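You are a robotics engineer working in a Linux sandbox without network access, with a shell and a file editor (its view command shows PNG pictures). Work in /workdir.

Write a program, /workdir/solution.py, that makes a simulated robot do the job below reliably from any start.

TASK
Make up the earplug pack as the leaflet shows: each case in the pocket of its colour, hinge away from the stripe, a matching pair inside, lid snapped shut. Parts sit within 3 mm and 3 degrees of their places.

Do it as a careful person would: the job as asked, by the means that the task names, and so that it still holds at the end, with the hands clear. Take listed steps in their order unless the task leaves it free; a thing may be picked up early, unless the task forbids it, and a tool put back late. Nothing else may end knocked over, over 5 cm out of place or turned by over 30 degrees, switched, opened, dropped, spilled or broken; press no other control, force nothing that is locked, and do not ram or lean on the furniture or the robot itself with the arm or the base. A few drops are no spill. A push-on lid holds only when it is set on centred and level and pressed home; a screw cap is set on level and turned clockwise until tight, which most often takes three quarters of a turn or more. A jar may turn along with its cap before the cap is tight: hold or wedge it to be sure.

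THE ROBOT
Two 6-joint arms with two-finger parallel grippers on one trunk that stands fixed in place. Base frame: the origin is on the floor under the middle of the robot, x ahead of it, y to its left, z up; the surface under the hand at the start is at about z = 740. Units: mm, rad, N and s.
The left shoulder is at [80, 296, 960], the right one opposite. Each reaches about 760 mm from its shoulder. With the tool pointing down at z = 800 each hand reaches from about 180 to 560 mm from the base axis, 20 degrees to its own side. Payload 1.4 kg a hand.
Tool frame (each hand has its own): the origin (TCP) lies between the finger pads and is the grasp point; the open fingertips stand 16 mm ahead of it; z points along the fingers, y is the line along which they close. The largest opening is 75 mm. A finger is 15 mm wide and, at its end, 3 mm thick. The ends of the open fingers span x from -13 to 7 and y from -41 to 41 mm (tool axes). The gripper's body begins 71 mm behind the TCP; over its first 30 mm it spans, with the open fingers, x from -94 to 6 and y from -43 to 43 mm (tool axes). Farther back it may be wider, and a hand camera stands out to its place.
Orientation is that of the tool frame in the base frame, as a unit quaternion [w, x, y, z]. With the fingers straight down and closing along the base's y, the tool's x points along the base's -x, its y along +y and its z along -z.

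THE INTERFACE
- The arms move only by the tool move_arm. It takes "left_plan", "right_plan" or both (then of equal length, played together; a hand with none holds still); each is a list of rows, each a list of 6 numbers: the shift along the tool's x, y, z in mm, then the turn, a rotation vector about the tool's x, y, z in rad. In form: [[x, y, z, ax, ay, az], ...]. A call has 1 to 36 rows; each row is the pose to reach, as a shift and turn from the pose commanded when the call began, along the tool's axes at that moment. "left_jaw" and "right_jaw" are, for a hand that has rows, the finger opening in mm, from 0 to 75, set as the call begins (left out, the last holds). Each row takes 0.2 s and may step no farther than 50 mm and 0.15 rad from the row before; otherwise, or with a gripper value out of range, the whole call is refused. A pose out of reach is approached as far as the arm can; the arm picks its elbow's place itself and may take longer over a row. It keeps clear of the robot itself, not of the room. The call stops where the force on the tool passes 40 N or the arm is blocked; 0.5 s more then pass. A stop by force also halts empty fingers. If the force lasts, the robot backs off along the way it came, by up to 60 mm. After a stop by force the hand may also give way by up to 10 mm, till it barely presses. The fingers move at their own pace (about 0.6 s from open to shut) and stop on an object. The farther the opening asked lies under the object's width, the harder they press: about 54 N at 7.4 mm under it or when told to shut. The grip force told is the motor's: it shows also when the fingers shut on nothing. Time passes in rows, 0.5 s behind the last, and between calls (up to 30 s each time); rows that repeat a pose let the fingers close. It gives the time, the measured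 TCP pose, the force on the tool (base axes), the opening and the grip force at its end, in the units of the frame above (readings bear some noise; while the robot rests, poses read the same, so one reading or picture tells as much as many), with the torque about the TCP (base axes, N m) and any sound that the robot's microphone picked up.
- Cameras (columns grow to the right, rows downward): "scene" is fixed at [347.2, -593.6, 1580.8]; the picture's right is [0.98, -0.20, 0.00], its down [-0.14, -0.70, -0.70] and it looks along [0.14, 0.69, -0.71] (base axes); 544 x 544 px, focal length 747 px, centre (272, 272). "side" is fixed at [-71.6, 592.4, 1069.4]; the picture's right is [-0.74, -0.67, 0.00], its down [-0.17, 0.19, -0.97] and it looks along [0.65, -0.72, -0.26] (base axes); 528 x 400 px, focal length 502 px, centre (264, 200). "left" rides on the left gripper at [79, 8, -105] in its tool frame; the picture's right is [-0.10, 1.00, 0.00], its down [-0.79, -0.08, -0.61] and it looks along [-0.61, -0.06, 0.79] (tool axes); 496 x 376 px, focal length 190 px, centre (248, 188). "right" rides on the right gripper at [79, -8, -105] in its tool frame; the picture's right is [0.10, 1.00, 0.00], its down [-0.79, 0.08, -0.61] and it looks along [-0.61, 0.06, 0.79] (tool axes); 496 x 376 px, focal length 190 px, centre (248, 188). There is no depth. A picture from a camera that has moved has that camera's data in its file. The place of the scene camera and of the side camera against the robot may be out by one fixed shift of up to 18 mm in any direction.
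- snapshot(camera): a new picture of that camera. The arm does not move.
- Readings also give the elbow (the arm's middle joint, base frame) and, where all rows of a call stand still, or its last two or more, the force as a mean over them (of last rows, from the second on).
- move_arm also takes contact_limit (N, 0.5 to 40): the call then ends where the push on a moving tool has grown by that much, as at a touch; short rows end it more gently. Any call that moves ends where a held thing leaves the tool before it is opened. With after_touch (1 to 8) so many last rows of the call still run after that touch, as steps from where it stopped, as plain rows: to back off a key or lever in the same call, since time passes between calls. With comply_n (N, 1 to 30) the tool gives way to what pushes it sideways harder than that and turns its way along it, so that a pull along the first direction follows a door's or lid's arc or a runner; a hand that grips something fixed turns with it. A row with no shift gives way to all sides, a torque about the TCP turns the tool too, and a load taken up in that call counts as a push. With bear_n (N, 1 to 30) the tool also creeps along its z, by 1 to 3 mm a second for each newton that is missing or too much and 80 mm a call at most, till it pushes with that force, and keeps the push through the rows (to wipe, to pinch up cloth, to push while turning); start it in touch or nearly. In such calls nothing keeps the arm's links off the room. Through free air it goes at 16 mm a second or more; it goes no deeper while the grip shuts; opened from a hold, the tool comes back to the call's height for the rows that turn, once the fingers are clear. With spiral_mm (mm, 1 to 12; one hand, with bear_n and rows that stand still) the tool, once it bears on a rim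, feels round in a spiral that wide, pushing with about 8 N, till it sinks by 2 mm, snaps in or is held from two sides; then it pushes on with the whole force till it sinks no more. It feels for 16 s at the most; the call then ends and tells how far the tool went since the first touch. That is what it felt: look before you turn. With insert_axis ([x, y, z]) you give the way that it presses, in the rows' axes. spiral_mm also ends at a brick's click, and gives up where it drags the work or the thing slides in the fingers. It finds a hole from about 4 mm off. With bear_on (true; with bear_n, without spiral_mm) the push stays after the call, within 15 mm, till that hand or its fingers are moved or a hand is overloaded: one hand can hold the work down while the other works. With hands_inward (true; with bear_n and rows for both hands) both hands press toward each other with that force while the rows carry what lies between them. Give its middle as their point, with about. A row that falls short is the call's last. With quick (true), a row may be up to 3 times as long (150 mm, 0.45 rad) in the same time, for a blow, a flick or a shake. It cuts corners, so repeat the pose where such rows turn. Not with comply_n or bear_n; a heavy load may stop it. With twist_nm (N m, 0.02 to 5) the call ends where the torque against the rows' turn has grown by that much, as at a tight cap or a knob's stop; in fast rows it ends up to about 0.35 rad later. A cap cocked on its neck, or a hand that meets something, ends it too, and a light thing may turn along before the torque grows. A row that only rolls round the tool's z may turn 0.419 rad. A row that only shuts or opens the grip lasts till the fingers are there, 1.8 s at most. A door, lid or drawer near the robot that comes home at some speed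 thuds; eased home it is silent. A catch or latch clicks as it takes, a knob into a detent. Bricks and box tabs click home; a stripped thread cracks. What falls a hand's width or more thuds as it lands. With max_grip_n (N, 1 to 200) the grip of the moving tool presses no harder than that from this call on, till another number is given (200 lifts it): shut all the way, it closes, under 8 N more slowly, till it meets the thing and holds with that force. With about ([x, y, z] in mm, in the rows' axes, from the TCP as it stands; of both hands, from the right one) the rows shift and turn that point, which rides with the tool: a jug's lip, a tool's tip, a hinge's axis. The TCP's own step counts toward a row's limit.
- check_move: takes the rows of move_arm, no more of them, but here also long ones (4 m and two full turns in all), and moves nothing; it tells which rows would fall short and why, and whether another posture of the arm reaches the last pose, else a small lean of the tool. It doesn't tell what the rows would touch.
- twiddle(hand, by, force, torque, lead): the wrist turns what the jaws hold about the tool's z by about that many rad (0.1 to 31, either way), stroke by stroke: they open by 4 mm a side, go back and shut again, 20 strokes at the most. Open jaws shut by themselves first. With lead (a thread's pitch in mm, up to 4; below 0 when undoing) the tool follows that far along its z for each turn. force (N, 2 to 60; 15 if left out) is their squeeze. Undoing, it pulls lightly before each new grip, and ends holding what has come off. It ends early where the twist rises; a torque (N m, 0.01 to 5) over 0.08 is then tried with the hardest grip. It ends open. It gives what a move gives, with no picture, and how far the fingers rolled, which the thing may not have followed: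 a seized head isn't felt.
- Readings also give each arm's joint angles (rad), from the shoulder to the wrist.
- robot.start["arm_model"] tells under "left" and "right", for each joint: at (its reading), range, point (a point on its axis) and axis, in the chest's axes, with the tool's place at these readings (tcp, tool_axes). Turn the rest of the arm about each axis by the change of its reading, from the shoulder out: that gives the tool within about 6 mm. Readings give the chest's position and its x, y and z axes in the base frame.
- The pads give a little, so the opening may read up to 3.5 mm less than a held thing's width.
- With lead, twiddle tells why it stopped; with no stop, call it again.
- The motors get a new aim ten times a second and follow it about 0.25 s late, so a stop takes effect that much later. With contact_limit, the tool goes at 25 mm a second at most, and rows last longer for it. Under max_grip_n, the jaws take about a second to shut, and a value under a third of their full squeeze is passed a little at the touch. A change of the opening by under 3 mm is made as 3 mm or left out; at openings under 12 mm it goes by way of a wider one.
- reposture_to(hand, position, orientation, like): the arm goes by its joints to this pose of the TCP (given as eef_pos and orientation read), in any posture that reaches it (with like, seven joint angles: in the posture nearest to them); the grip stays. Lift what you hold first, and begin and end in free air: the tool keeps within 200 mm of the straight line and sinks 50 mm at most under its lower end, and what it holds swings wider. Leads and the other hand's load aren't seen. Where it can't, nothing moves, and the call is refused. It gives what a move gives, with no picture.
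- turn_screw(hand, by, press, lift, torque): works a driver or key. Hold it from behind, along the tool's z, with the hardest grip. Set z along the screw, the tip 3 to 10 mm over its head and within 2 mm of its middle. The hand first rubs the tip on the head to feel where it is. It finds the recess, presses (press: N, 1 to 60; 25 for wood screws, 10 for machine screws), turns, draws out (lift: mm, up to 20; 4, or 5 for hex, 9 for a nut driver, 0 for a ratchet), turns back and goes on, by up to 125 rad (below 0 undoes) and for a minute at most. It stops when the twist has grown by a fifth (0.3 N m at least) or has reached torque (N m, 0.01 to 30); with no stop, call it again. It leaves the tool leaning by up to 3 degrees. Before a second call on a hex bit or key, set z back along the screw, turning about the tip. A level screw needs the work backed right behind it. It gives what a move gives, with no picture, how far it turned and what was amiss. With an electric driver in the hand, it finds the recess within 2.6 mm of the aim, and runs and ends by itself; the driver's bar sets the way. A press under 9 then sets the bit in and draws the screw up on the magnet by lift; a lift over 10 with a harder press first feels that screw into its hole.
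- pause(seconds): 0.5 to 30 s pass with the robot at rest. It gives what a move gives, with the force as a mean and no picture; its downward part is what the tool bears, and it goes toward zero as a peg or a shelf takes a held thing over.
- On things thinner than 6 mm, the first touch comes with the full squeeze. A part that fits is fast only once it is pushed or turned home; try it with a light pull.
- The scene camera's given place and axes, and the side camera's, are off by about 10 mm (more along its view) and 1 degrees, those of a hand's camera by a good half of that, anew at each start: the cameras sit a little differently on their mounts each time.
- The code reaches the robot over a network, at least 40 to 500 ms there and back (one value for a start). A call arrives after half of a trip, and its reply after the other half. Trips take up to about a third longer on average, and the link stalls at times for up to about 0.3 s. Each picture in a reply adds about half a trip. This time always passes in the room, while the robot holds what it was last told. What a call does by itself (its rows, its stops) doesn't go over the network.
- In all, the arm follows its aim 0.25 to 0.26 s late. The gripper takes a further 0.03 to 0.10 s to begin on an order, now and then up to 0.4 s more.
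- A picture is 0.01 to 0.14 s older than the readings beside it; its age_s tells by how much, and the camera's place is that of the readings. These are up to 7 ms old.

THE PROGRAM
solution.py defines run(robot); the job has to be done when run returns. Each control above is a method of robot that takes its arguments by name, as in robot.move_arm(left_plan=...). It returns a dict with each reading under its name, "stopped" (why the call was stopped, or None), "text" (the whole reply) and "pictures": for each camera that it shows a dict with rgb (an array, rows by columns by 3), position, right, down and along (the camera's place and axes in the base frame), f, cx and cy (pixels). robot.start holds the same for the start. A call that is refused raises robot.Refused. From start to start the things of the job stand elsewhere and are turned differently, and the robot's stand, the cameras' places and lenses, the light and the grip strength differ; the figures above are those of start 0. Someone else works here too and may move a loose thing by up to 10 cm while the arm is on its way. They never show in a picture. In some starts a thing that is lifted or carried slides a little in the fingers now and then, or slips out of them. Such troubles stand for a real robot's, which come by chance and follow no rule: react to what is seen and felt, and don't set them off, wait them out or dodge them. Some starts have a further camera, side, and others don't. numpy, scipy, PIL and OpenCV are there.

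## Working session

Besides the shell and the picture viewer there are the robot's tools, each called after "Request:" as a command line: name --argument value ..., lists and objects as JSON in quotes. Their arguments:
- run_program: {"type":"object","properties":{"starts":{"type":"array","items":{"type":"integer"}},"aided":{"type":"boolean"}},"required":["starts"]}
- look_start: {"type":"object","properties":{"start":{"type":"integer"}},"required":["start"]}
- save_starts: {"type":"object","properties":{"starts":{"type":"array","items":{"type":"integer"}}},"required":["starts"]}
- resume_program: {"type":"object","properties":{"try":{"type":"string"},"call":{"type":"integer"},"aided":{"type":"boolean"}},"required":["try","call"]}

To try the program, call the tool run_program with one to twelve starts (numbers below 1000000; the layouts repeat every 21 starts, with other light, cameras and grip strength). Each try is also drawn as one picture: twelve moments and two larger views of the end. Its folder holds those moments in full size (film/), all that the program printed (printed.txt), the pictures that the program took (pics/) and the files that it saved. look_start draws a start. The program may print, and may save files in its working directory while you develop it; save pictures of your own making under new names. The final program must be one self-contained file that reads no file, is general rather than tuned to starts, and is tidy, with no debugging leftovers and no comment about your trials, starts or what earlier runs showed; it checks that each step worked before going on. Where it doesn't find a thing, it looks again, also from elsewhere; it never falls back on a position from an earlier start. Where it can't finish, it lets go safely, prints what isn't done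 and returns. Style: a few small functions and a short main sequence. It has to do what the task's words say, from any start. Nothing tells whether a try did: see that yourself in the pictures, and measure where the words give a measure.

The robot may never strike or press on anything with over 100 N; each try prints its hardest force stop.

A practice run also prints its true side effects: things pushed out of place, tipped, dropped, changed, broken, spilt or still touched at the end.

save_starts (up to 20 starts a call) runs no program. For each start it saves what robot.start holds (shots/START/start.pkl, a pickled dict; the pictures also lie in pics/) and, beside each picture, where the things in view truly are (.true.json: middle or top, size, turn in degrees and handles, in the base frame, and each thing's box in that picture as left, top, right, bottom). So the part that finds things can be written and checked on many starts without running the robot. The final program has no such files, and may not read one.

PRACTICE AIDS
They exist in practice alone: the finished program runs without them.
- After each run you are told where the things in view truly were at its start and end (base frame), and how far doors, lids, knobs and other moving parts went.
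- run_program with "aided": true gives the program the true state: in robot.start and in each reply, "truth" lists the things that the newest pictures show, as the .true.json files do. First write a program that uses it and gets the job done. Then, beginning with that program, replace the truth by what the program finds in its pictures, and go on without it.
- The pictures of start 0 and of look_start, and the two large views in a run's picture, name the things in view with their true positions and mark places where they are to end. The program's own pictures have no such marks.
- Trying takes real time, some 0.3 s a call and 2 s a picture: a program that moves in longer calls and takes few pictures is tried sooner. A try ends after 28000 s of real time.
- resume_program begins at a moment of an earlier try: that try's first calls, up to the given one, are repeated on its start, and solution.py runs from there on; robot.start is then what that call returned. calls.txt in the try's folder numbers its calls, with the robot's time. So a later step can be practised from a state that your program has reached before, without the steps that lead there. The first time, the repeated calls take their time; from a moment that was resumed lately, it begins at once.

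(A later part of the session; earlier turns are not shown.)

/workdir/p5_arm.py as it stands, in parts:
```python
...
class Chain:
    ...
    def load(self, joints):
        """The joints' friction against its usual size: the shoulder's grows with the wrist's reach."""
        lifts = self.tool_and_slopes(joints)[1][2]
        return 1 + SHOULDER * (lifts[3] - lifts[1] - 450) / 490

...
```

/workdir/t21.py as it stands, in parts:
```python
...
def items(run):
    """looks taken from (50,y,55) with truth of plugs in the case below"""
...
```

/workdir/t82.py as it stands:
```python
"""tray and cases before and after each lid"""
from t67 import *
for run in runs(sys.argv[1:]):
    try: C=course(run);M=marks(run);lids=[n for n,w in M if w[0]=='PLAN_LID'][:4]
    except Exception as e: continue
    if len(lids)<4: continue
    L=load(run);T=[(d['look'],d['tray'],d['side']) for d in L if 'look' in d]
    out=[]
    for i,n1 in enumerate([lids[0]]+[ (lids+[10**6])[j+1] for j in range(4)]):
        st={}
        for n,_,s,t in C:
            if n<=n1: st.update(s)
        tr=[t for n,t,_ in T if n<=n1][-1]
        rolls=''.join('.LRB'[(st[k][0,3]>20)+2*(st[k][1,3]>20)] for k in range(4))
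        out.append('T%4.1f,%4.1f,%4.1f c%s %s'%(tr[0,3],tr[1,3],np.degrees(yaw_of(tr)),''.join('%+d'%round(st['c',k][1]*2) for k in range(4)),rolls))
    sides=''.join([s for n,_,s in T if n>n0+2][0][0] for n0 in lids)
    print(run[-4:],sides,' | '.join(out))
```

```bash
cd /workdir && python t67.py 058 2>&1 | cut -c1-170; python t82.py 058; cat p7_task.py
```

```text
1144 0 z16.4 r-0.1 (-2  6.5 -1) (-3 -5.5  0) | (-2  6.5  2) (-3 -6.5  3) | (-1  5.5  2) (-2 -6.5  4) c [-2.   0.5] [-1.   0.5] BAD
1144 1 z16.8 r-1.2 (-3  4.5 -1 r45) (-4 -6.5 -1) | = | (-2  5.5 -2 r45) (-3 -6.5  1) c [-2.  -0.5] [-1.  -0.5] 
1144 2 z16.6 r-0.4 (-2  5.5 -1) (-3 -6.5 -1) | = | (-1  5.5  1) (-3 -9.5  0 r45) c [-2.  -0.5] [-1.  -0.5] BAD
1144 3 z15.6 r-0.4 (-2  5.5 -1) (-2 -6.5 -1) | = | ( 0  5.5  0) ( 0 -6.5  0) c [-1.   0.5] [1.  1.5] 
1145 0 z16.3 r 0.2 (-2  6.5 -1) (-3 -4.5 -2) | = | (-2  5.5  0) (-2 -5.5  0) c [-2.   0.5] [-1.  -0.5] 
1145 1 z15.7 r-0.2 (-2  6.5 -2) (-1 -4.5 -1) | = | ( 0  5.5 -2) ( 0 -5.5 -1) c [-2.   1.5] [0.  0.5] 
1145 2 z16.5 r 0.1 (-2  6.5 -2) (-3 -4.5 -2) | = | (-2  6.5 -1) (-3 -4.5 -1) c [-2.   1.5] [-2.   1.5] 
1145 3 z17.0 r-0.1 (-1  6.5 -1 r45) (-3 -6.5 -1) | = | (-1  6.5  0 r45) (-3 -5.5  1) c [-2.   1.5] [-1.   1.5] 
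1146 0 z15.8 r 0.1 (-2  6.5 -2) (-2 -5.5 -2) | = | (-1  6.5 -1) (-1 -6.5 -1) c [-1.   0.5] [0.  0.5] 
1146 1 z16.7 r 0.6 (-1  6.5 -2) (-2 -4.5 -1) | = | ( 0 10.5  0 r45) (-1 -6.5  0) c [-1.   1.5] [-1.   0.5] BAD
1146 2 z16.0 r 0.3 (-1  6.5 -2) (-2 -4.5 -2) | = | (-1  6.5  0) (-3 -9.5  0 r45) c [-1.   0.5] [-1.   0.5] BAD
1146 3 z16.4 r-0.3 (-2  6.5 -1) (-4 -5.5 -1) | = | (-1  6.5 -2) (-2 -5.5 -1) c [-2.   1.5] [0.  1.5] 
1147 0 z16.9 r 0.2 (-2  6.5 -1) (-2 -6.5 -1) | (-2  6.5  2) (-2 -7.5  4) | (-1  6.5  5) ( 0 -7.5  5) c [-1.  -0.5] [ 0.  -0.5] BAD
1147 1 z15.3 r 0.3 (-2  6.5 -1) (-2 -5.5 -1) | (-2  6.5  2) (-3 -6.5  5) | (-1  6.5  4) (-1 -7.5  5) c [-2.   0.5] [0.  0.5] BAD
1147 2 z16.2 r-0.1 (-1  5.5 -2) (-3 -6.5 -2 r45) | = | (-1  5.5 -2) (-3 -5.5 -2 r45) c [-2.  -0.5] [-2.   0.5] 
1147 3 z16.9 r 0.0 (-3  5.5 -1) (-1 -6.5 -1) | = | (-1 10.5  0 r45) ( 1 -6.5  2) c [-2.   0.5] [0.  0.5] BAD
1148 0 z15.6 r 0.1 (-2  6.5 -1) (-2 -5.5 -1) | = | (-1  5.5 -1) ( 0 -6.5 -1) c [-2.   0.5] [ 0.  -0.5] 
1148 1 z16.9 r 0.2 (-2  6.5 -1) (-1 -5.5 -1) | = | (-2  6.5 -1) (-1 -5.5 -1) c [-2.   0.5] [-1.  -0.5] 
1148 2 z15.2 r 0.4 (-1  6.5 -1) (-1 -5.5 -1) | = | ( 1  9.5  0 r45) ( 1 -7.5  2) c [-2.   0.5] [ 0.  -0.5] BAD
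1148 3 z15.8 r-0.3 (-2  5.5 -1) (-1 -6.5 -1) | = | (-2  4.5 -1) (-1 -6.5 -2) c [-1.   1.5] [-1.   0.5] 
1149 0 z15.3 r 0.3 (-2  5.5 -1) (-2 -5.5 -1) | = | (-1  5.5 -1) ( 0 -6.5 -1) c [-2.   0.5] [ 0.  -0.5] 
1149 1 z16.9 r 0.2 (-1  5.5 -2) (-2 -6.5 -2) | = | (-1  5.5 -3) (-2 -6.5 -4) c [-2.  -0.5] [-2.   0.5] BAD
1149 2 z15.3 r 0.2 (-2  5.5 -2) (-2 -6.5 -2) | = | (-1  5.5  0) (-2 -5.5  0) c [-2.   0.5] [-1.   0.5] 
1149 3 z15.7 r 0.3 (-2  5.5 -2) (-2 -5.5 -2 r45) | = | (-2  5.5 -2) (-2 -6.5 -1 r45) c [-2.   0.5] [-2.   0.5] 
1150 0 z16.3 r-0.1 (-1  6.5 -2) (-1 -5.5 -2) | = | (-1  6.5 -1) (-1 -9.5  0 r45) c [-1.   0.5] [-1.   0.5] BAD
1150 1 z15.8 r 0.3 (-1  5.5 -1) (-1 -5.5 -2) | = | ( 1  9.5 -2 r45) ( 0 -6.5 -1) c [-1.   1.5] [0.  0.5] 
1150 2 z15.6 r 0.0 (-2  7.5 -2) (-3 -4.5 -2) | = | (-2  7.5  0) (-3 -8.5 -1 r45) c [-2.   0.5] [-2.   1.5] BAD
1150 3 z17.2 r 0.0 (-1  5.5 -2) (-3 -5.5 -2) | = | ( 1  6.5 -1) (-2 -4.5 -1) c [-2.   0.5] [0.  1.5] 
1151 0 z16.7 r 0.1 (-2  5.5 -1) (-3 -5.5 -1) | = | (-3  5.5 -1) (-3 -6.5  0) c [-1.   1.5] [-1.   0.5] 
1151 1 z15.3 r 0.2 (-1  7.5 -1) (-3 -4.5 -1) | = | (-1  6.5 -1) (-2 -5.5 -2) c [-2.   1.5] [-1.   0.5] 
1151 2 z16.0 r 0.1 (-1  5.5 -3) (-3 -6.5 -2) | = | (-1  5.5 -3) (-3 -6.5 -1) c [-2.   0.5] [-2.   0.5] 
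1151 3 z17.3 r 0.1 (-1  6.5  0) (-1 -5.5 -1) | = | (-1  7.5  3) ( 0 -5.5  3) c [-2.   0.5] [-1.   1.5] 
1152 0 z16.8 r 0.1 (-1  5.5 -1) (-2 -5.5 -1) | (-1  5.5 -1) (-2 -6.5  0) | ( 1  4.5  0) (-1 -6.5  0) c [-2.   0.5] [0.  0.5] 
1152 1 z16.2 r-0.1 (-2  5.5 -1) (-1 -6.5 -2) | (-2  4.5 -1) (-1 -6.5 -2) | (-2  4.5 -1) (-1 -7.5 -2) c [-2.   0.5] [-1.  -0.5] 
1152 2 z16.4 r-0.0 (-1  5.5 -6) (-2 -6.5  0) | (-1  6.5 -7) (-2 -6.5  1) | (-1  5.5 -6) (-1 -8.5  3) c [-2.   0.5] [-1.  -0.5] BAD
1152 3 z16.7 r-0.2 (-1  4.5 -1) (-2 -6.5 -1) | = | (-1  9.5  0 r45) (-3 -7.5  3) c [-2.  -0.5] [-2.  -0.5] BAD
1153 0 z15.7 r 0.2 (-2  5.5 -1) (-3 -5.5 -2) | = | (-1  4.5  0) (-1 -7.5  0) c [-1.   0.5] [ 0.  -0.5] 
1153 1 z15.4 r 0.7 (-2  5.5 -1) (-2 -5.5 -1) | = | (-1  4.5  0) (-1 -7.5  0) c [-1.   1.5] [ 0.  -0.5] 
1153 2 z15.6 r 0.5 ( 0  5.5 -1) (-1 -5.5 -2) | = | (-1  5.5 -1) (-1 -6.5  0) c [-1.  -0.5] [-1.  -0.5] 
1153 3 z17.1 r-0.0 (-2  4.5 -1) (-2 -6.5 -2) | = | (-1  5.5  1) (-1 -5.5  1) c [-2.  -0.5] [-1.   0.5] 
release x -1.9±0.8 y [ 5.92 -5.7 ] [0.7  0.71] yaw -1.4±0.8 rolled 4 case [-1.7   0.55  0.1 ] [0.46 0.67 0.37]
before lids x -1.9±0.8 y [ 5.92 -5.8 ] [0.74 0.78] yaw -1.1±1.5 rolled 4 case [-1.68  0.55  0.1 ] [0.47 0.67 0.37]
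end x -1.2±1.1 y [ 6.3  -6.65] [1.55 1.22] yaw -0.2±1.9 rolled 13 case [-0.78  0.33  0.05] [0.76 0.7  0.22]
1144 llrr T-0.1,-0.6,-0.0 c+1-1-1+1 .L.. | T-0.5,-0.2,-0.1 c+1-1-1+1 .L.. | T-0.6,-0.3,-0.0 c+1-1-1+1 .L.. | T-0.7,-0.2, 0.0 c+1-1-1+1 .LRL | T-0.5,-0.2, 0.1 c+1-1-1+3 .LR.
1145 lllr T-0.3, 0.7,-0.0 c+1+3+3+3 ...L | T-0.7, 0.8,-0.0 c-1+3+3+3 ...L | T-0.7, 0.7,-0.0 c+1+1+3+3 ...L | T-0.6, 0.7,-0.0 c-1+1+3+3 ...L | T-0.7, 0.8,-0.0 c-1+1+3+3 ...L
1146 lllr T-0.1, 0.5,-0.0 c+1+3+1+3 .... | T-0.6, 0.6,-0.0 c+1+3+1+3 .... | T-0.6, 0.6,-0.0 c+1+1+1+3 .L.. | T-0.5, 0.7,-0.0 c+1+1+1+3 .LR. | T-0.6, 0.8, 0.0 c+1+1+1+3 .LR.
1147 lllr T-0.1, 0.0, 0.0 c-1+1-1+1 ..R. | T-0.2, 0.2,-0.2 c-1+1-1+1 ..R. | T-0.7, 0.2,-0.1 c-1+1-1+1 ..R. | T-0.2, 0.1, 0.0 c-1+1-1+1 ..R. | T-0.5, 0.2, 0.1 c-1+1+1+1 ..RL
1148 lllr T-0.1, 0.4, 0.0 c+1+1+1+3 .... | T-0.6, 0.5, 0.0 c-1+1+1+3 .... | T-0.6, 0.5,-0.0 c-1-1+1+3 .... | T-0.4, 0.4, 0.0 c-1-1-1+3 ..L. | T-0.7, 0.5,-0.0 c-1-1-1+1 ..L.
1149 lllr T-0.2,-0.0, 0.0 c+1-1+1+1 ...R | T-0.6, 0.1,-0.1 c-1-1+1+1 ...R | T-0.6, 0.1,-0.0 c-1+1+1+1 ...R | T-0.7, 0.1,-0.0 c-1+1+1+1 ...R | T-0.8, 0.0, 0.0 c-1+1+1+1 ...R
1150 lllr T-0.1, 0.8,-0.0 c+1+3+1+1 .... | T-0.6, 0.8, 0.0 c+1+3+1+1 R... | T-0.6, 0.8,-0.0 c+1+1+1+3 RL.. | T-0.6, 0.8,-0.0 c+1+1+3+3 RLR. | T-0.6, 0.8, 0.0 c+1+1+3+3 RLR.
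1151 lllr T-0.2, 0.7,-0.0 c+3+3+1+1 .... | T-0.6, 0.8,-0.0 c+1+3+1+1 .... | T-0.6, 0.7,-0.0 c+1+1+1+1 .... | T-0.5, 0.6,-0.0 c+1+1+1+1 .... | T-0.7, 0.7,-0.0 c+1+1+1+3 ....
1152 lllr T-0.5, 0.0, 0.0 c+1+1+1-1 .... | T-0.6,-0.1, 0.0 c+1+1+1-1 .... | T-0.6,-0.0,-0.0 c+1-1+1-1 .... | T-0.6,-0.0, 0.0 c+1-1-1-1 .... | T-0.6,-0.1, 0.0 c+1-1-1-1 ...L
1153 lllr T-0.0, 0.4,-0.0 c+1+3-1-1 .... | T-0.7, 0.5,-0.0 c-1+3-1-1 .... | T-0.6, 0.4,-0.0 c-1-1-1-1 .... | T-0.6, 0.4,-0.0 c-1-1-1-1 .... | T-0.6, 0.4,-0.0 c-1-1-1+1 ....


# ---------------------------------------------------------------- the job

PLUG_SLOT = 6.75  # from the middle of a case to each of its plugs
PLUG_DRIFT = flat_pose(0, 0.5, 0, np.radians(1.1))  # how plugs shift and turn while their lid is shut
LAID_OUT = ((0, 9.3, 0), (0, -9.3, 0))  # two plugs on the board, with room for a finger between them
LOOKOUTS = [(x, y, 100) for x in (40, -35, -130) for y in (210, 70, -70, -210)]
RESTING_PLACES = [(-66, 0), (-35, 0), (-35, 84), (-35, -84), (-35, 165), (-35, -165)]


def park(arm):
    if not arm.parked:
        rise(arm)
        arm.go(inverse(arm.board) @ pose((340, 330 * arm.sign, 930), hand_axes(np.radians(10))), pace=25)
        arm.parked = True


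def overview(arm, y=130, **options):
    arm.go(inverse(arm.board) @ pose((470, y * arm.sign, 890), hand_axes(np.radians(12))), **options)


def take_turn(arms, arm):
    """Clears the other arm away, and makes sure that this one knows where the board is."""
    for other in arms:
        if other is not arm:
            park(other)
    for y in (130, 210, 50):
        if not arm.sees_board:
            rise(arm)
            overview(arm, y, opening=45)
            with suppress(Trouble):
                arm.find_mount()
                arm.find_board()
    if not arm.sees_board:
        raise Trouble("the board isn't to be seen")
    return arm


def nearest_first(arms, place):
    return sorted(arms, key=lambda arm: -arm.sign * apply(arm.board, place)[1])


def go_over(arms, place, leans=(12, 20, 28, 35)):
    """Takes fingertips to a place: those of the arm that is out if it can, as steeply as it can."""
    for arm, lean in product(sorted(nearest_first(arms, place), key=lambda arm: arm.parked), leans):
        target = pose(place, hand_axes(np.radians(lean)))
        if arm.reaches(target, 0.62):
            travel(take_turn(arms, arm), target, place[2], opening=14)
            return arm
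    raise Trouble("no arm reaches that far")


def survey(arms, arm):
    """Has an arm look over its half of the board."""
    travel(take_turn(arms, arm), pose((-35, 140 * arm.sign, 0), hand_axes(np.radians(16))), 110)
    view = arm.look()
    arm.scene.pocket_ys.update(stripes_in(view))
    for thing in arm.scene.things:
        if thing.lost:
            sight(view, thing, arm.scene)


def search(arms, thing):
    """Looks for a thing from beside where it last was, then from one place after another."""
    x, y, _ = thing.pose[:3, 3]
    beside = (np.clip(x - 20, -130, 40), y - np.copysign(100, y), 55)
    thing.lost = True
    for place in [beside] + sorted(LOOKOUTS, key=lambda place: np.hypot(place[0] - x, place[1] - y)):
        with suppress(Trouble):
            if sight(go_over(arms, place).look(), thing, arms[0].scene):
                return
    raise Trouble(f"the {thing} isn't to be seen")


def find_pocket(arms, colour):
    for y in POCKET_YS:
        if colour not in arms[0].scene.pocket_ys:
            arms[0].scene.pocket_ys.update(stripes_in(go_over(arms, (-10, y, 70)).look()))
    if colour not in arms[0].scene.pocket_ys:
        raise Trouble(f"the {colour} stripe isn't to be seen")


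def resting_place(scene, thing, yaw=0.0):
    """A free place on the board where a thing can be set down and gripped anew."""
    places = [flat_pose(x, y, rest_height(thing.kind, x, y), yaw) for x, y in RESTING_PLACES]
    outline = thing.corners() * {"case": 1, "plug": [1.5, 3, 1], "pair": [1.5, 1.8, 1]}[thing.kind] - [0, 0, 6]
    return max(places, key=lambda place: min(clearance(scene, thing, apply(place, outline)), 7))


def carriers(arms, choices, start, end, elbow):
    """The arms and grips that reach from one pose of a thing to another, the best first."""
    for grip, arm in product(choices, nearest_first(arms, (start[:3, 3] + end[:3, 3]) / 2)):
        if all(arm.reaches(at_height(place @ grip.pose, z), elbow) for place in (end, start) for z in (5, TRAVEL)):
            yield arm, grip


def plan(arms, thing, goal):
    """An arm and a grip for a thing, and a stop on the way if they can't bring it right to its goal.

    A case that lies askew is rather set down square first, since a pocket needs an exact grip."""
    scene = arms[0].scene
    stops = [resting_place(scene, thing, yaw) for yaw in np.radians([0, 90, -90])]
    askew = thing.kind == "case" and np.any(np.abs(turn_vector(thing.pose)) > [0.03, 0.03, 0.5])
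    stops.insert(1 if askew else 0, None)
    demands = ((3, 0.85, True), (3, 0.62, True), (0, 0.45, True), (0, 0.45, False), (-99, 0.45, False))
    for (room, elbow, one_stop), stop in product(demands, stops):
        if stop is None:
            ways = carriers(arms, free_grips(scene, thing, [thing.pose], room), thing.pose, goal, elbow)
        elif not one_stop or any(carriers(arms, free_grips(scene, thing, [stop], room), stop, goal, elbow)):
            ways = carriers(arms, free_grips(scene, thing, [thing.pose, stop], room, anyhow=True), thing.pose, stop, elbow)
        else:
            ways = []
        for arm, grip in ways:
            return arm, grip, stop
    thing.lost = True
    raise Trouble(f"no arm reaches the {thing}")


def plan_lid(arms, case):
    """An arm and a path for shutting a lid, with the hand as steep as the arm's reach allows."""
    for elbow, lean, arm in product((0.8, 0.6, 0.4), (30, 34, 38, 42, 46), nearest_first(arms, case.pose[:3, 3])):
        path = lid_path(case, np.radians(lean))
        if arm.reaches(at_height(path[0], OVER_LIDS), elbow):
            return take_turn(arms, arm), path
    raise Trouble(f"no arm reaches the lid of the {case}")


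def carry(arm, thing, grip, goal, stop):
    """Picks a thing and puts it at its goal or at a stop. If that fails, it is set down on the board."""
    grip = pick(arm, thing, grip)
    try:
        if stop is None:
            put(arm, thing, grip, goal)
        else:
            set_down(arm, thing, grip, stop)
    except Trouble:
        thing.pose, thing.lost = arm.tips @ inverse(grip.pose), not holds(arm, grip)
        if not thing.lost:
            set_down(arm, thing, grip, resting_place(arm.scene, thing))
        raise


def bring(arms, thing, goal):
    """Brings a thing to goal(), by way of stops on the board where one grip can't do it. Gives the last arm."""
    for _ in range(4):
        if thing.lost or thing.on_lid:
            search(arms, thing)
        if thing.on_lid:
            rock_back(go_over(arms, apply(thing.pose, (8, 0, 55)), (35, 43)), thing)
        arm, grip, stop = plan(arms, thing, goal())
        carry(take_turn(arms, arm), thing, grip, goal, stop)
        if stop is None:
            return arm
    raise Trouble(f"the {thing} can't be turned to fit")


def inspect(arms, case):
    """Looks from two sides whether a case sits in its pocket, and whether its lid is shut."""
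    scene = arms[0].scene
    views = [go_over(arms, (10, scene.pocket_ys[case.colour] + aside, 55)).look() for aside in (45, -45)]
    pocket = scene.pocket(case.colour)
    fits = [fit_thing(views, replace(case, pose=pocket, lid=lid), [2, 2, 2, 0.05, 0.05, 0.05, 0.02]) for lid in (0, LID_OPEN)]
    shut = fits[0][1] > fits[1][1] + 0.18
    seen, share = fits[0 if shut else 1]
    share *= max(overlap(view, seen) for view in views) > LEAST_COLOUR
    limits = [3.5, 2.5, 3.5, 0.08, 0.12, 0.042 if shut else 0.07]
    case.placed = share > 0.5 and np.all(np.abs(difference(seen.pose, pocket)) < limits)
    raised = seen.pose[2, 3] + CASE_HALF * np.hypot(*seen.pose[2, :2]) - POCKET_FLOOR
    on_edge = not case.placed and share > 0.7 and raised > 2
    case.pose, case.lost = seen.pose if on_edge else pocket, not (case.placed or on_edge)
    if share > 0.5:
        case.lid = 0.0 if shut else LID_OPEN


def count_plugs(arms, colour):
    """Looks into a case, and notes the plugs that lie in it."""
    scene = arms[0].scene
    view, case = go_over(arms, (50, scene.pocket_ys[colour], 55)).look(), scene.cases[colour]
    if fit_lying(view, replace(case, pose=scene.pocket(colour)))[1] < 0.5:
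        case.placed, case.lost = False, True
        raise Trouble(f"the {case} has left its pocket")
    ys = plugs_in(view, scene.pocket(colour))
    for number, plug in enumerate(scene.plugs[colour]):
        plug.lost, plug.placed = (plug.lost or plug.placed) and number >= len(ys), number < len(ys)
        if plug.placed:
            plug.pose = scene.pocket(colour) @ pose((0, ys[number], CASE_FLOOR + PLUG_RADIUS))


def place_in_case(scene, colour):
    """Where plugs go in their case: a pair in its middle, a second plug on the side that is free."""
    pocket, first = scene.pocket(colour), scene.plugs[colour][0]
    taken = (inverse(pocket) @ first.pose)[1, 3]
    y = -np.copysign(np.clip(2 * PLUG_SLOT + 1.5 - abs(taken), PLUG_SLOT, 9), taken) if first.placed else 0
    return pocket @ inverse(PLUG_DRIFT) @ flat_pose(0, y, CASE_FLOOR + PLUG_RADIUS)


def lay_out(arms, plug, spot):
    """Brings a plug to a spot on the board, and looks whether it has stayed there."""
    for leeway in (2.0, 3.0):
        sight(bring(arms, plug, lambda: spot).look(), plug, arms[0].scene)
        miss = np.abs(difference(plug.pose, spot))
        if not plug.lost and miss[0] < leeway and miss[1] < 5.5 and miss[5] < 0.25:
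            return
    raise Trouble(f"a {plug} doesn't stay where it is laid")


def pair_up(arms, pair):
    """Lays the two plugs of a colour side by side on the board, to be gripped as one."""
    plugs = arms[0].scene.plugs[pair.colour]
    pair.spots = LAID_OUT
    place = resting_place(arms[0].scene, pair)
    for plug, spot in zip(plugs, LAID_OUT):
        lay_out(arms, plug, place @ pose(spot))
    pair.pose = flat_pose(*np.mean([plug.pose[:3, 3] for plug in plugs], axis=0))
    pair.spots = [plug.pose[:3, 3] - pair.pose[:3, 3] for plug in plugs]
    pair.lost, plugs[0].lost, plugs[1].lost = False, True, True


def seat_case(arms, colour):
    scene = arms[0].scene
    case = scene.cases[colour]
    if not case.placed:
        find_pocket(arms, colour)
        bring(arms, case, lambda: scene.pocket(colour))
        inspect(arms, case)
        if case.placed and case.lid and scene.plugs[colour][0].placed:
            count_plugs(arms, colour)
    if not case.placed:
        raise Trouble(f"the {case} doesn't sit in its pocket")


def fill_case(arms, colour):
    scene = arms[0].scene
    pair, (first, second) = scene.pairs[colour], scene.plugs[colour]
    seat_case(arms, colour)
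    if first.lost or second.lost:
        count_plugs(arms, colour)
    if not second.placed:
        if pair.lost and not first.placed:
            pair_up(arms, pair)
        load = second if first.placed else pair
        bring(arms, load, lambda: place_in_case(scene, colour))
        load.lost = True
        count_plugs(arms, colour)
    if not second.placed:
        raise Trouble(f"the {colour} case lacks a plug")


def shut_case(arms, colour):
    case = arms[0].scene.cases[colour]
    fill_case(arms, colour)
    if case.lid:
        case.pose = arms[0].scene.pocket(colour)
        try:
            shut_lid(*plan_lid(arms, case))
        finally:
            inspect(arms, case)
    if case.lid or not case.placed:
        raise Trouble(f"the {case} isn't shut in its pocket")


def confirm_case(arms, colour):
    inspect(arms, arms[0].scene.cases[colour])
    shut_case(arms, colour)


def attempt(step, arms, subject, tries=6):
    """Repeats a step until it has worked. Gives what was last amiss if it never does."""
    for _ in range(tries):
        try:
            return step(arms, subject)
        except (Trouble, arms[0].robot.Refused) as trouble:
            amiss = str(trouble)
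    return amiss


def run(robot):
    scene = Scene()
    arms = [Arm(robot, "left", scene), Arm(robot, "right", scene)]
    for arm in arms:
        attempt(survey, arms, arm)
    amiss = {}
    for step, colour in product((seat_case, fill_case, shut_case, confirm_case), COLOURS):
        amiss[colour] = attempt(step, arms, colour, 2 if amiss.get(colour) else 6)
    for arm in arms:
        attempt(lambda _, subject: park(subject), arms, arm)
    for colour in COLOURS:
        print(f"The {colour} case is not done: {amiss[colour]}." if amiss[colour] else f"The {colour} case is done.")
```

```bash
cd /workdir && cat p5_arm.py; python - <<'E'
import json
d=json.load(open('shots/0/pics/'+sorted(__import__('os').listdir('shots/0/pics'))[0])) if False else None
import glob
f=sorted(glob.glob('shots/0/**/*scene*.true.json',recursive=True))
print(f)
d=json.load(open(f[0]))
print(type(d), d.keys() if isinstance(d,dict) else '')
for u in (d if isinstance(d,list) else d.get('things',[])):
    print({k:v for k,v in u.items() if k!='box'})
E
```

```text
# ---------------------------------------------------------------- the arms

JOINTS = [0, 1, 3, 4, 5, 6]
# How far each joint trails its command, when turning backward and forward.
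FRICTION = np.array([(6.8, 32.5, 16, 15.5, 12, 11.5), (7.4, 25, 13, 13.5, 14, 12)]) * 1e-3
SCATTER = np.array([2, 4.5, 9, 5.5, 2, 2]) * 1e-3  # how far from its goal a joint that has moved comes to rest
STIFFNESS = np.array([80, 80, 80, 20, 20, 10]) * 1e3  # N mm per rad
SHOULDER = np.eye(6)[1]
JOINT_DOUBT, BOARD_DOUBT = [0.015, 0.02, 0.02, 0.05, 0.05, 0.05], [30, 30, 8, 0.015, 0.015, 0.06]


class Trouble(Exception):
    """A step did not work out."""


def difference(target, frame):
    """The shift and the rotation vector that lead from a frame to a target."""
    return np.append(target[:3, 3] - frame[:3, 3], turn_vector(target[:3, :3] @ frame[:3, :3].T))


def moved_by(frame, change):
    return pose(frame[:3, 3] + change[:3], turn(change[3:]) @ frame[:3, :3])


class Chain:
    """An arm's kinematics in the base frame."""

    def __init__(self, model, chest):
        self.home, self.limits = np.array(model["at"])[JOINTS], np.array(model["range"])[JOINTS]
        self.limits[2, 0] = 0.3
        self.points = np.array(model["point"])[JOINTS] + chest
        self.axes = np.array(model["axis"])[JOINTS]
        self.axes /= np.linalg.norm(self.axes, axis=1, keepdims=True)
        self.end = pose(np.add(model["tcp"], chest), Rotation.from_matrix(np.transpose(model["tool_axes"])).as_matrix())

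    def tool(self, joints):
        return self.tool_and_slopes(joints)[0]

    def tool_and_slopes(self, joints):
        frame, axes, points = np.eye(4), [], []
        for axis, point, rotation in zip(self.axes, self.points, turn(self.axes * (joints - self.home)[:, None])):
            axes.append(frame[:3, :3] @ axis), points.append(apply(frame, point))
            frame = frame @ pose(point - rotation @ point, rotation)
        tool = frame @ self.end
        return tool, np.hstack([np.cross(axes, tool[:3, 3] - points), axes]).T

    def load(self, joints):
        """The joints' friction against its usual size: the shoulder's grows with the wrist's reach."""
        lifts = self.tool_and_slopes(joints)[1][2]
        return 1 + SHOULDER * (lifts[3] - lifts[1] - 450) / 490

    def solve(self, target, joints):
        """The joint angles for a pose, sought from the given ones, and how far they miss it."""
        weights = np.array([1, 1, 1, 200, 200, 200.0])
        for _ in range(30):
            tool, slopes = self.tool_and_slopes(joints)
            miss, slopes = difference(target, tool) * weights, slopes * weights[:, None]
            if np.linalg.norm(miss) < 0.02:
                break
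            step = np.linalg.solve(slopes.T @ slopes + 4 * np.eye(6), slopes.T @ miss)
            joints = np.clip(joints + step * min(1, 0.4 / np.abs(step).max()), *self.limits.T)
        return joints, np.linalg.norm(miss)


class Arm:
    """One arm, steered by where its fingertips truly are on the board.

    A Kalman filter learns the errors of the joint readings and of the board's pose from each
    picture of the hand's camera."""

    def __init__(self, robot, side, scene):
        self.robot, self.side, self.scene, self.reading = robot, side, scene, robot.start
        self.friction, self.gains = FRICTION.copy(), np.ones(3)
        self.parked, self.sees_board, self.clicks = False, False, 0
        self.sign = 1 if side == "left" else -1
        self.chain = Chain(robot.start["arm_model"][side], robot.start["chest position"])
        self.aim = self.chain.tool(self.joints)
        camera = View(robot.start["pictures"][side]).camera
        self.mount, self.tool_from_camera = inverse(self.aim) @ camera, apply(inverse(camera), robot.start[side + "_eef_pos"])
        self.board, self.errors, self.residue = np.eye(4), np.zeros(12), np.zeros(6)
        self.doubt = np.diag(JOINT_DOUBT + BOARD_DOUBT) ** 2

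    @property
    def joints(self):
        return np.array(self.reading[self.side + "_joint angles"])[JOINTS]

    @property
    def opening(self):
        return self.reading[self.side + "_gripper_width"]

    @property
    def tips(self):
        """The frame between the fingertips' lowest corners, on the board."""
        return moved_by(self.tips_for(self.joints, self.errors), self.residue)

    def tips_for(self, joints, errors):
        return inverse(self.board @ step_pose(errors[6:])) @ self.chain.tool(joints + errors[:6]) @ pose(FINGERTIP)

    def joints_for(self, tips, near):
        tool = self.board @ step_pose(self.errors[6:]) @ moved_by(tips, -self.residue) @ pose(-FINGERTIP)
        joints, miss = self.chain.solve(tool, near + self.errors[:6])
        return joints - self.errors[:6], miss

    def slopes(self, joints):
        """How the fingertips' frame shifts and turns with each joint."""
        here = self.tips_for(joints, self.errors)
        return np.column_stack([difference(self.tips_for(joints + nudge, self.errors), here) for nudge in np.eye(6) * 1e-4]) * 1e4

    def reaches(self, tips, straightest_elbow):
        if abs(yaw_of(tips)) > 2.3:
            return False
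        joints, miss = self.joints_for(tips, np.array([0, 0.6, 1.5, 0.7, 1.57, 0]))
        room = np.minimum(joints - self.chain.limits[:, 0], self.chain.limits[:, 1] - joints)
        return miss < 0.5 and room.min() > 0.05 and joints[2] > straightest_elbow

    def note(self, reading):
        self.reading = reading
        self.clicks += "click" in str(reading.get("heard"))

    def play(self, commands, opening=None, **options):
        """Sends rows of joint commands, as the poses that they stand for."""
        poses = [self.aim]
        for command in commands:
            last, target = poses[-1], self.chain.tool(np.clip(command, *self.chain.limits.T))
            change = difference(target, last)
            count = int(max(np.linalg.norm(change[:3]) / 48, np.linalg.norm(change[3:]) / 0.145)) + 1
            poses += [moved_by(last, change * (k + 1) / count) for k in range(count)]
        if opening is not None:
            options[self.side + "_jaw"] = float(np.clip(opening, 0, 75))
        for first in range(1, len(poses), 36):
            rows = poses[first:first + 36]
            steps = [inverse(self.aim) @ target for target in rows]
            options[self.side + "_plan"] = [[*step[:3, 3], *turn_vector(step)] for step in steps]
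            self.parked = False
            self.note(self.robot.move_arm(**options))
            self.aim = self.chain.tool(self.joints) if self.reading["stopped"] else rows[-1]
            if self.reading["stopped"]:
                raise Trouble(f"the {self.side} arm stopped: {self.reading['stopped']}")

    def follow(self, path, touching=False, **options):
        """Runs along joint angles, leading each moving joint by what friction holds it back."""
        path = np.vstack([self.joints, path])
        ways = np.clip(np.diff(path, axis=0) / 0.0003, -1, 1)
        lead = ways * np.where(ways > 0, self.friction[1], self.friction[0]) * [self.chain.load(joints) for joints in path[1:]]
        rows = path[1:] + lead
        self.play([path[0] + 0.8 * lead[0], *rows, rows[-1], rows[-1], path[-1]], **options)
        short = np.clip((path[-1] - self.joints) * ways[-1], -0.008, 0.008) * (np.abs(ways[-1]) == 1) * (not touching)
        self.friction[(ways[-1] > 0) * 1, np.arange(6)] += 0.35 * short
        self.friction = np.clip(self.friction, 0.6 * FRICTION, 1.5 * FRICTION)

    def trace(self, poses, **options):
        """Takes the fingertips through poses that lie close together."""
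        joints, path = self.joints, []
        for target in poses:
            joints, miss = self.joints_for(target, joints)
            path.append(joints)
        if miss > 3:
            raise Trouble(f"the {self.side} arm can't reach there")
        self.follow(path, **options)

    def go(self, target, pace=20.0, **options):
        """Takes the fingertips to a pose along a straight line, at about pace mm a row."""
        change = difference(target, self.tips)
        count = int(np.clip(max(np.linalg.norm(change[:3]) / pace, np.linalg.norm(change[3:]) / 0.05) + 1, 2, 32))
        shares = (1 - np.cos(np.linspace(0, np.pi, count + 1)[1:])) / 2
        self.trace([moved_by(self.tips, change * share) for share in shares], **options)

    def nudge(self, change, weights):
        """Makes a small change of pose with just those joints whose scatter is worth it."""
        slopes, wanted = weights @ self.slopes(self.joints), weights @ change
        choices = []
        for used in list(product((0, 1), repeat=6))[1:]:
            part = slopes * used
            step = np.linalg.solve(part.T @ part + 400 * np.eye(6), part.T @ wanted)
            choices.append((np.sum((wanted - part @ step) ** 2) + 0.4 * np.sum((SCATTER * part) ** 2), step))
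        step = min(choices, key=lambda choice: choice[0])[1]
        self.follow(self.joints + np.outer([0.5, 1], step))

    def swing(self, joints):
        """How the fingertips' frame changes with each millimetre that the shoulder alone raises it."""
        change = self.slopes(joints) @ SHOULDER
        return change / change[2]

    def lower(self, depth):
        """Lowers the fingertips by the shoulder alone, so that the other joints add no scatter."""
        step = -depth * SHOULDER / (self.slopes(self.joints)[2] @ SHOULDER)
        count = int(abs(depth) / 3) + 1
        self.follow(self.joints + np.outer(np.arange(1, count + 1) / count, step), touching=True)

    def press(self, force):
        """Pushes with a force (along the board's axes) on what the fingertips touch, then eases off."""
        strain = np.array(force) @ self.slopes(self.joints)[:3] / STIFFNESS
        self.play(self.joints + np.outer([0.25, 0.5, 0.7, 0.85, 1, 1, 1, 0.7, 0.35, 0], strain))

    def set_fingers(self, opening, rows=3, **options):
        self.play([self.joints] * rows, opening, **options)

    def snapshot(self):
        """Takes a picture that goes with the readings: where the arm has crept on, both are taken anew."""
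        for _ in range(3):
            view = View(self.robot.snapshot(camera=self.side)["pictures"][self.side], self.gains)
            read = np.array(self.reading[self.side + "_eef_pos"])
            if np.linalg.norm(apply(view.camera, self.tool_from_camera) - read) < 1.8:
                break
            self.note(self.robot.pause(seconds=0.5))
            if np.linalg.norm(self.reading[self.side + "_eef_pos"] - read) < 0.6:
                break
        return view

    def camera_for(self, errors):
        return self.tips_for(self.joints, errors) @ pose(-FINGERTIP) @ self.mount

    def find_mount(self):
        """Finds the camera's place on the hand from the fingers, seen at two openings."""
        shots = [(self.snapshot(), self.opening)]
        self.set_fingers(75)
        mount, share = fit_mount(self.mount, shots + [(self.snapshot(), self.opening)])
        if share < 0.4:
            raise Trouble(f"the {self.side} camera doesn't find the fingers")
        self.mount = mount

    def find_board(self):
        """Finds the board afresh, wherever it lies in the camera's view."""
        self.board, self.errors[6:], self.residue = np.eye(4), 0, np.zeros(6)
        self.doubt = np.diag(JOINT_DOUBT + BOARD_DOUBT) ** 2
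        view = self.snapshot()
        hide_hand(view, self.mount, self.opening)
        view.camera = self.camera_for(self.errors)
        self.board = rough_board_pose(view)
        self.gains = self.gains * white_balance(self.look(view))

    def look(self, view=None):
        """Takes a picture and finds the hand's place from it. Gives it, placed on the board."""
        view = view or self.snapshot()
        hide_hand(view, self.mount, self.opening)
        view.camera = self.camera_for(self.errors)
        steps = [inverse(view.camera) @ self.camera_for(self.errors + nudge) for nudge in np.eye(12) * 1e-4]
        slopes = np.array([[*step[:3, 3], *turn_vector(step)] for step in steps]).T * 1e4
        passing = slopes[:, :6] @ slopes[:, :6].T * 1.2e-3 ** 2 + np.diag([0.4, 0.4, 0.4, 0.002, 0.002, 0.002]) ** 2
        root = np.linalg.cholesky(slopes @ self.doubt @ slopes.T + passing)
        doubt = 3 * np.linalg.norm(root * np.array([1.5, 1.5, 0.5, 190, 190, 100])[:, None]) / np.sqrt(2)
        numbers, share, remaining = fit_camera(with_things_hidden(view, self.scene.known()), self.scene.tray, root, doubt)
        self.sees_board = share > 0.3
        if not self.sees_board:
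            raise Trouble(f"the {self.side} camera doesn't find the board")
        self.scene.tray = self.scene.tray @ tray_step(numbers[6:])
        numbers, remaining = numbers[:6], remaining[:6, :6]
        gain = self.doubt @ slopes.T @ np.linalg.inv(root).T
        self.errors = self.errors + gain @ numbers
        self.doubt = self.doubt - gain @ (np.eye(6) - remaining) @ gain.T + np.diag([4e-4] * 6 + [0.1] * 3 + [0] * 3) ** 2
        view.camera = view.camera @ step_pose(root @ numbers)
        self.residue = difference(view.camera @ inverse(self.mount) @ pose(FINGERTIP), self.tips_for(self.joints, self.errors))
        return view
['shots/0/pics/000_scene.true.json']
<class 'dict'> dict_keys(['time_s', 'things'])
{'name': 'tinted case', 'centre': [535.0, 245.0, 756.0], 'size': [35.0, 35.0, 10.0], 'yaw': -90.0, 'tilt': 0, 'foot_top_z': [751.0, 762.0]}
{'name': 'silicone plug', 'centre': [438.0, -28.0, 766.0], 'size': [11.0, 24.0, 11.0], 'yaw': -90.0, 'tilt': 0, 'foot_top_z': [760.0, 771.0]}
{'name': 'silicone plug', 'centre': [438.0, 236.0, 766.0], 'size': [11.0, 24.0, 11.0], 'yaw': -90.0, 'tilt': 0, 'foot_top_z': [760.0, 771.0]}
{'name': 'tinted case', 'centre': [535.0, -155.0, 756.0], 'size': [35.0, 35.0, 10.0], 'yaw': -90.0, 'tilt': 0, 'foot_top_z': [751.0, 762.0]}
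{'name': 'silicone plug', 'centre': [438.0, 140.0, 766.0], 'size': [11.0, 24.0, 11.0], 'yaw': -90.0, 'tilt': 0, 'foot_top_z': [760.0, 771.0]}
{'name': 'silicone plug', 'centre': [438.0, -124.0, 766.0], 'size': [11.0, 24.0, 11.0], 'yaw': -90.0, 'tilt': 0, 'foot_top_z': [760.0, 771.0]}
{'name': 'tinted case', 'centre': [535.0, 315.0, 756.0], 'size': [35.0, 35.0, 10.0], 'yaw': -90.0, 'tilt': 0, 'foot_top_z': [751.0, 762.0]}
{'name': 'silicone plug', 'centre': [438.0, 188.0, 766.0], 'size': [11.0, 24.0, 11.0], 'yaw': -90.0, 'tilt': 0, 'foot_top_z': [760.0, 771.0]}
{'name': 'silicone plug', 'centre': [438.0, 20.0, 766.0], 'size': [11.0, 24.0, 11.0], 'yaw': -90.0, 'tilt': 0, 'foot_top_z': [760.0, 771.0]}
{'name': 'tinted case', 'centre': [535.0, -85.0, 756.0], 'size': [35.0, 35.0, 10.0], 'yaw': -90.0, 'tilt': 0, 'foot_top_z': [751.0, 762.0]}
{'name': 'silicone plug', 'centre': [438.0, -76.0, 766.0], 'size': [11.0, 24.0, 11.0], 'yaw': -90.0, 'tilt': 0, 'foot_top_z': [760.0, 771.0]}
{'name': 'silicone plug', 'centre': [438.0, 284.0, 766.0], 'size': [11.0, 24.0, 11.0], 'yaw': -90.0, 'tilt': 0, 'foot_top_z': [760.0, 771.0]}
{'name': 'red case lid', 'centre': [571.0, 245.0, 767.0], 'handles': [[584.0, 245.0, 780.0]], 'moves': 'turns', 'axis': [0.0, 1.0, 0.0], 'pivot': [553.0, 245.0, 761.0], 'now': 146.3, 'shut_open': [0.0, 170.0]}
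{'name': 'green case lid', 'centre': [571.0, 315.0, 767.0], 'handles': [[584.0, 315.0, 780.0]], 'moves': 'turns', 'axis': [0.0, 1.0, 0.0], 'pivot': [553.0, 315.0, 761.0], 'now': 146.3, 'shut_open': [0.0, 170.0]}
{'name': 'earplug board', 'centre': [510.0, 80.0, 751.0], 'size': [560.0, 220.0, 22.0], 'yaw': -90.0, 'tilt': 0, 'foot_top_z': [740.0, 762.0]}
{'name': 'yellow pyjama top', 'centre': [480.0, -566.0, 768.0], 'corners': [[389.0, -488.0, 753.0], [465.0, -677.0, 751.0], [597.0, -614.0, 748.0], [485.0, -466.0, 778.0]], 'top_z': 813.0, 'own_corners': [[417.0, -548.0, 742.0], [446.0, -635.0, 742.0], [476.0, -662.0, 741.0], [436.0, -483.0, 741.0]], 'lies_open': 0.2, 'neck': [580.0, -586.0, 742.0]}
```

View /workdir/start0/pics/000_scene.png

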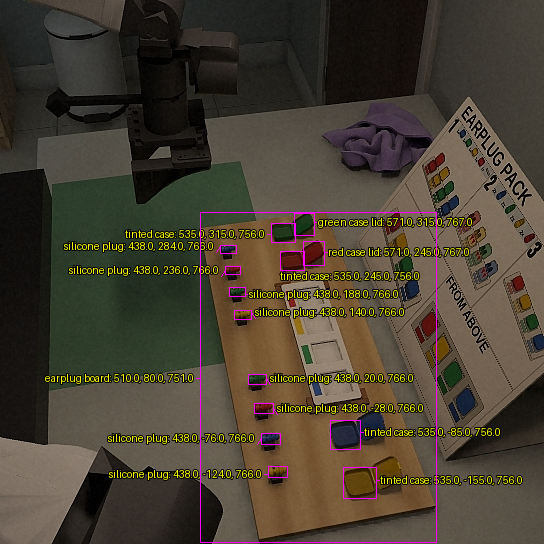

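```bash
cd /workdir && cat e28.py; echo -----; cat e25.py; echo ----; cat t70.py; echo ----; cat t80.py; ls runs | sed 's/_start.*//' | uniq -c | tail -18
```

```text
# pair drops on the bare board: release order against the gap
PAIR = {"A": (10, 24.8), "B": (10, 26.2), "C": (10, 27.6), "D": (10, 29.5), "E": (20, 24.5)}
def true_plugs(at):
    T = _T["truth"]; b = _T["board"]
    us = sorted((u for u in T if u["name"] == "silicone plug"), key=lambda u: np.linalg.norm((u["centre"] - b)[:2] - at[:2, 3]))[:2]
    return np.array(sorted([[*(u["centre"] - b), (u["yaw"] + 180) % 180 - 90, u["tilt"]] for u in us], key=lambda r: -r[1]))
def run(robot):
    scene = Scene(); arms = [Arm(robot, "left", scene), Arm(robot, "right", scene)]
    for arm in arms: attempt(survey, arms, arm)
    pair = scene.pairs["green"]; plugs = scene.plugs["green"]; rows = []; names = list(PAIR); spot = flat_pose(-40, 0, PLUG_RADIUS)
    for k in range(30):
        name = names[k % len(names)]; squeeze, release = PAIR[name]
        try:
            if pair.lost: pair_up(arms, pair)
            arm, grip, stop = plan(arms, pair, spot); take_turn(arms, arm)
            where = pair.pose; grip = replace(grip, squeeze=squeeze)
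            travel(arm, where @ grip.pose, 25, opening=39); arm.look()
            arm.go(shifted(where @ grip.pose, [0, 0, 1]), pace=8)
            settle(arm, lambda: (arm.look(), where @ grip.pose)[1], weights_for(grip.leeway, yaw_of(arm.tips)))
            zg = arm.tips[2, 3] - 5.5
            arm.set_fingers(0, rows=6, max_grip_n=squeeze); w0 = arm.opening
            target = at_height(spot @ grip.pose, 10.4)
            arm.lower(-8); arm.go(shifted(target, [0, 0, 10]), pace=8); arm.look()
            for _ in range(3):
                arm.lower(arm.tips[2, 3] - 10.6); arm.look()
                if arm.tips[2, 3] < 11.3: break
            a = true_plugs(spot); tips = arm.tips; w = arm.opening
            arm.set_fingers(release); w2 = arm.opening; arm.lower(-10); rise(arm, 40)
            view = arm.look(); b = true_plugs(spot)
            rows.append(dict(name=name, tips=tips, zg=zg, w=(w0, w, w2), g=0, a=a, b=b, vy=0))
            pair.pose = flat_pose(*b[:, :2].mean(0), PLUG_RADIUS, np.radians(np.clip(b[:, 3], -6, 6).mean()))
            pair.lost = b[0, 1] - b[1, 1] > 25 or abs(b[0, 0] - b[1, 0]) > 5 or np.abs(b[:, 3]).max() > 20
            if pair.lost:
                for p, r in zip(plugs, b): p.pose, p.lost = flat_pose(*r[:2], PLUG_RADIUS, np.radians(r[3])), False
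        except Trouble as e:
            note("TROUBLE", name, e); rows.append(dict(name=name, bad=str(e))); pair.lost = True
            for arm in arms:
                if not arm.parked: arm.set_fingers(30); rise(arm)
        pickle.dump(rows, open("drops.pkl", "wb"))
-----
# lid sweep variants: forward to about 30 degrees, truth, back again
VARIANTS = {"A": {}, "D": dict(pre=6), "E": dict(pre=1.8), "B": dict(rate=0.5), "C": dict(rate=2), "F": dict(opening=0), "G": dict(opening=19), "H": dict(rate=0.28)}
def vpath(case, lean, pre=3.5, rate=1, opening=14):
    outward = np.exp(1j * lean)
    run_up = LID_REACH * np.exp(1j * (np.pi - LID_OPEN)) + outward * np.array([7 - 19j, 6 - 16j, 4.5 - 13j, 2.5 - 9.5j, -5.5j, -3 - 1.5j])
    sweep = (LID_REACH - pre) * np.exp(1j * np.linspace(np.radians(39), lean + np.radians(81), 14)) - 2
    tips = np.append(run_up, sweep) - 10j * outward
    carry_on = abs(tips[-1] + 2) * np.exp(1j * np.linspace(np.angle(tips[-1] + 2), np.radians(162), 8)[1:]) - 2
    tips = np.append(tips, carry_on)[:22]
    s = np.linspace(0, 21, int(21 * rate) + 1)
    tips = np.interp(s, np.arange(22), tips.real) + 1j * np.interp(s, np.arange(22), tips.imag)
    return [case.pose @ pose(HINGE + (tip.real, 0, tip.imag), hand_axes(lean)) for tip in tips]
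def peek(arm, tag, **k):
    arm.robot.snapshot(camera=arm.side)
    _LOG.append(dict(peek=tag, n=_T["calls"], truth=_T["truth"], tips=arm.tips, **k))
def run(robot):
    scene = Scene()
    arms = [Arm(robot, "left", scene), Arm(robot, "right", scene)]
    for arm in arms: attempt(survey, arms, arm)
    for step, colour in product((seat_case, fill_case), COLOURS): attempt(step, arms, colour)
    count = int(robot.start["left_eef_pos"][0] * 10 + robot.start["right_eef_pos"][1] * 10); names = list(VARIANTS)
    for k, colour in enumerate(COLOURS):
        case = scene.cases[colour]; case.pose = scene.pocket(colour)
        arm, path = plan_lid(arms, case); lean = np.arctan2(path[0][0, 2], -path[0][2, 2])
        rise(arm, OVER_LIDS + 3); travel(arm, path[0], OVER_LIDS, opening=14)
        try:
            arm.look(); arm.go(shifted(path[0], [1, 0, 10]), pace=8); arm.look(); arm.go(path[0], pace=4)
            for rep in range(6):
                count += 1; name = names[count % len(names)]; V = VARIANTS[name]
                if abs(arm.opening - V.get("opening", 14)) > 2: arm.set_fingers(V.get("opening", 14))
                settle(arm, lambda: (arm.look(), path[0])[1], weights_for((2, 2, 2)))
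                p = vpath(case, lean, **V)
                peek(arm, "before", k=k, name=name)
                arm.trace(p[1:], touching=True); peek(arm, "after", k=k, name=name)
                arm.trace(vpath(case, lean, pre=V.get("pre", 3.5))[-2::-1], touching=True)
        except Trouble as e: note("TROUBLE in reps", e)
        arm.go(at_height(shifted(path[0], [1, 0, 0]), OVER_LIDS), pace=8)
        arm.go(shifted(arm.tips, [-60, 0, 0])); arm.look(); peek(arm, "end", k=k, name="")
----
from t67 import *
from collections import defaultdict
R=defaultdict(list);rel=[]
for run in runs(sys.argv[1:]):
    L=load(run);B=[np.array(u['centre']) for d in L for u in d.get('truth') or [] if u['name']=='earplug board'][0]
    P=[d for d in L if 'peek' in d and 'name' in d]
    first=set()
    for a,b in zip(P,P[1:]):
        if a['peek']=='before' and b['peek']=='after':
            k=a['k'];sa,sb=snap(a['truth'],B),snap(b['truth'],B)
            l=[u for u in b['truth'] if u['name']==COLOURS[k]+' case lid']
            la=[u for u in a['truth'] if u['name']==COLOURS[k]+' case lid']
            if k not in sa or k not in sb: R[a['name']].append(None);continue
            if k not in first: first.add(k);rel.append(np.c_[sa[k][:,:2]-sa['c',k][:2],sa[k][:,2:]])
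            R[a['name']].append(dict(a=sa[k],b=sb[k],ca=sa['c',k],cb=sb['c',k],lid=l[0]['now'] if l else -1,lid0=la[0]['now'] if la else -1,run=run,k=k))
rel=np.array(rel);print('first state x',rel[:,:,0].mean(),rel[:,:,0].std(),'y',rel[:,:,1].mean(0),rel[:,:,1].std(0),'yaw',rel[:,:,2].mean(),rel[:,:,2].std(),'rolled',(rel[:,:,3]>20).sum(),len(rel))
for n in sorted(R):
    X=[x for x in R[n] if x];miss=[x for x in X if x['lid']>100];Y=[x for x in X if x['lid']<=100]
    d=np.array([x['b']-x['a'] for x in Y]);dc=np.array([x['cb']-x['ca'] for x in Y])
    roll=np.abs(d[:,:,3])>15;ok=~roll
    dy=d[:,:,1]-dc[:,1:2];dx=d[:,:,0]-dc[:,0:1]
    print(n,len(R[n]),'none',len(R[n])-len(X),'miss',len(miss),'lid %.0f±%.0f'%(np.mean([x['lid'] for x in Y]),np.std([x['lid'] for x in Y])),'lid0 %.0f'%np.mean([x['lid0'] for x in Y]),'rolls',roll.sum(),'of',roll.size,'dyaw %.2f±%.2f'%(d[:,:,2][ok].mean(),d[:,:,2][ok].std()),'dx %.2f±%.2f'%(dx[ok].mean(),dx[ok].std()),'dy %.2f±%.2f'%(dy[ok].mean(),dy[ok].std()),'|dy|>2',(np.abs(dy)>2).sum(),'case',dc.mean(0).round(2),dc.std(0).round(2))
----
from t67 import *
from collections import Counter,defaultdict
R=[]
for run in runs(sys.argv[1:]):
    try: C=course(run);M=marks(run);first=[n for n,w in M if w[0]=='PLAN_LID'][0]
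    except Exception as e: continue
    for k in range(4):
        try: b=[s for n,_,s,t in C if n<=first and k in s][-1]
        except IndexError: continue
        after=[s[k] for n,_,s,t in C if n>first and k in s]
        if not after: continue
        for j in (0,1):
            ev=[a for a in after if abs(a[j,3]-b[k][j,3])>15]
            R.append((run[:3]>'044',j,b[k][j,1]-b['c',k][1],b[k][0,1]-b[k][1,1],b[k][j,3]>15,len(ev)>0,np.sign(ev[0][j,1]-b[k][j,1]) if ev else 0,b[k][j,0]-b['c',k][0]))
R=np.array(R,float)
for pair in (0,1):
  for j in (0,1):
    for pre in (0,1):
      S=R[(R[:,0]==pair)&(R[:,1]==j)&(R[:,4]==pre)]
      print('pairs' if pair else 'singles','LR'[j],'prerolled' if pre else '',' '.join(f"{v:.0f}:{int((S[S[:,2]==v,6]>0).sum())}+{int((S[S[:,2]==v,6]<0).sum())}-/{(S[:,2]==v).sum()}" for v in sorted(set(S[:,2]))))
S=R[(R[:,0]==1)&(R[:,1]==1)&(R[:,4]==0)&(R[:,2]>-5.6)]
print('x',' '.join(f"{v:.0f}:{int(S[S[:,7]==v,5].sum())}/{(S[:,7]==v).sum()}" for v in sorted(set(S[:,7]))))
     10 042
      1 043
      4 044
      1 045
     10 046
     10 047
     12 048
     10 049
      8 050
      6 051
     12 052
      1 053
      1 054
     12 055
      4 056
      9 057
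     10 058
     12 059
```

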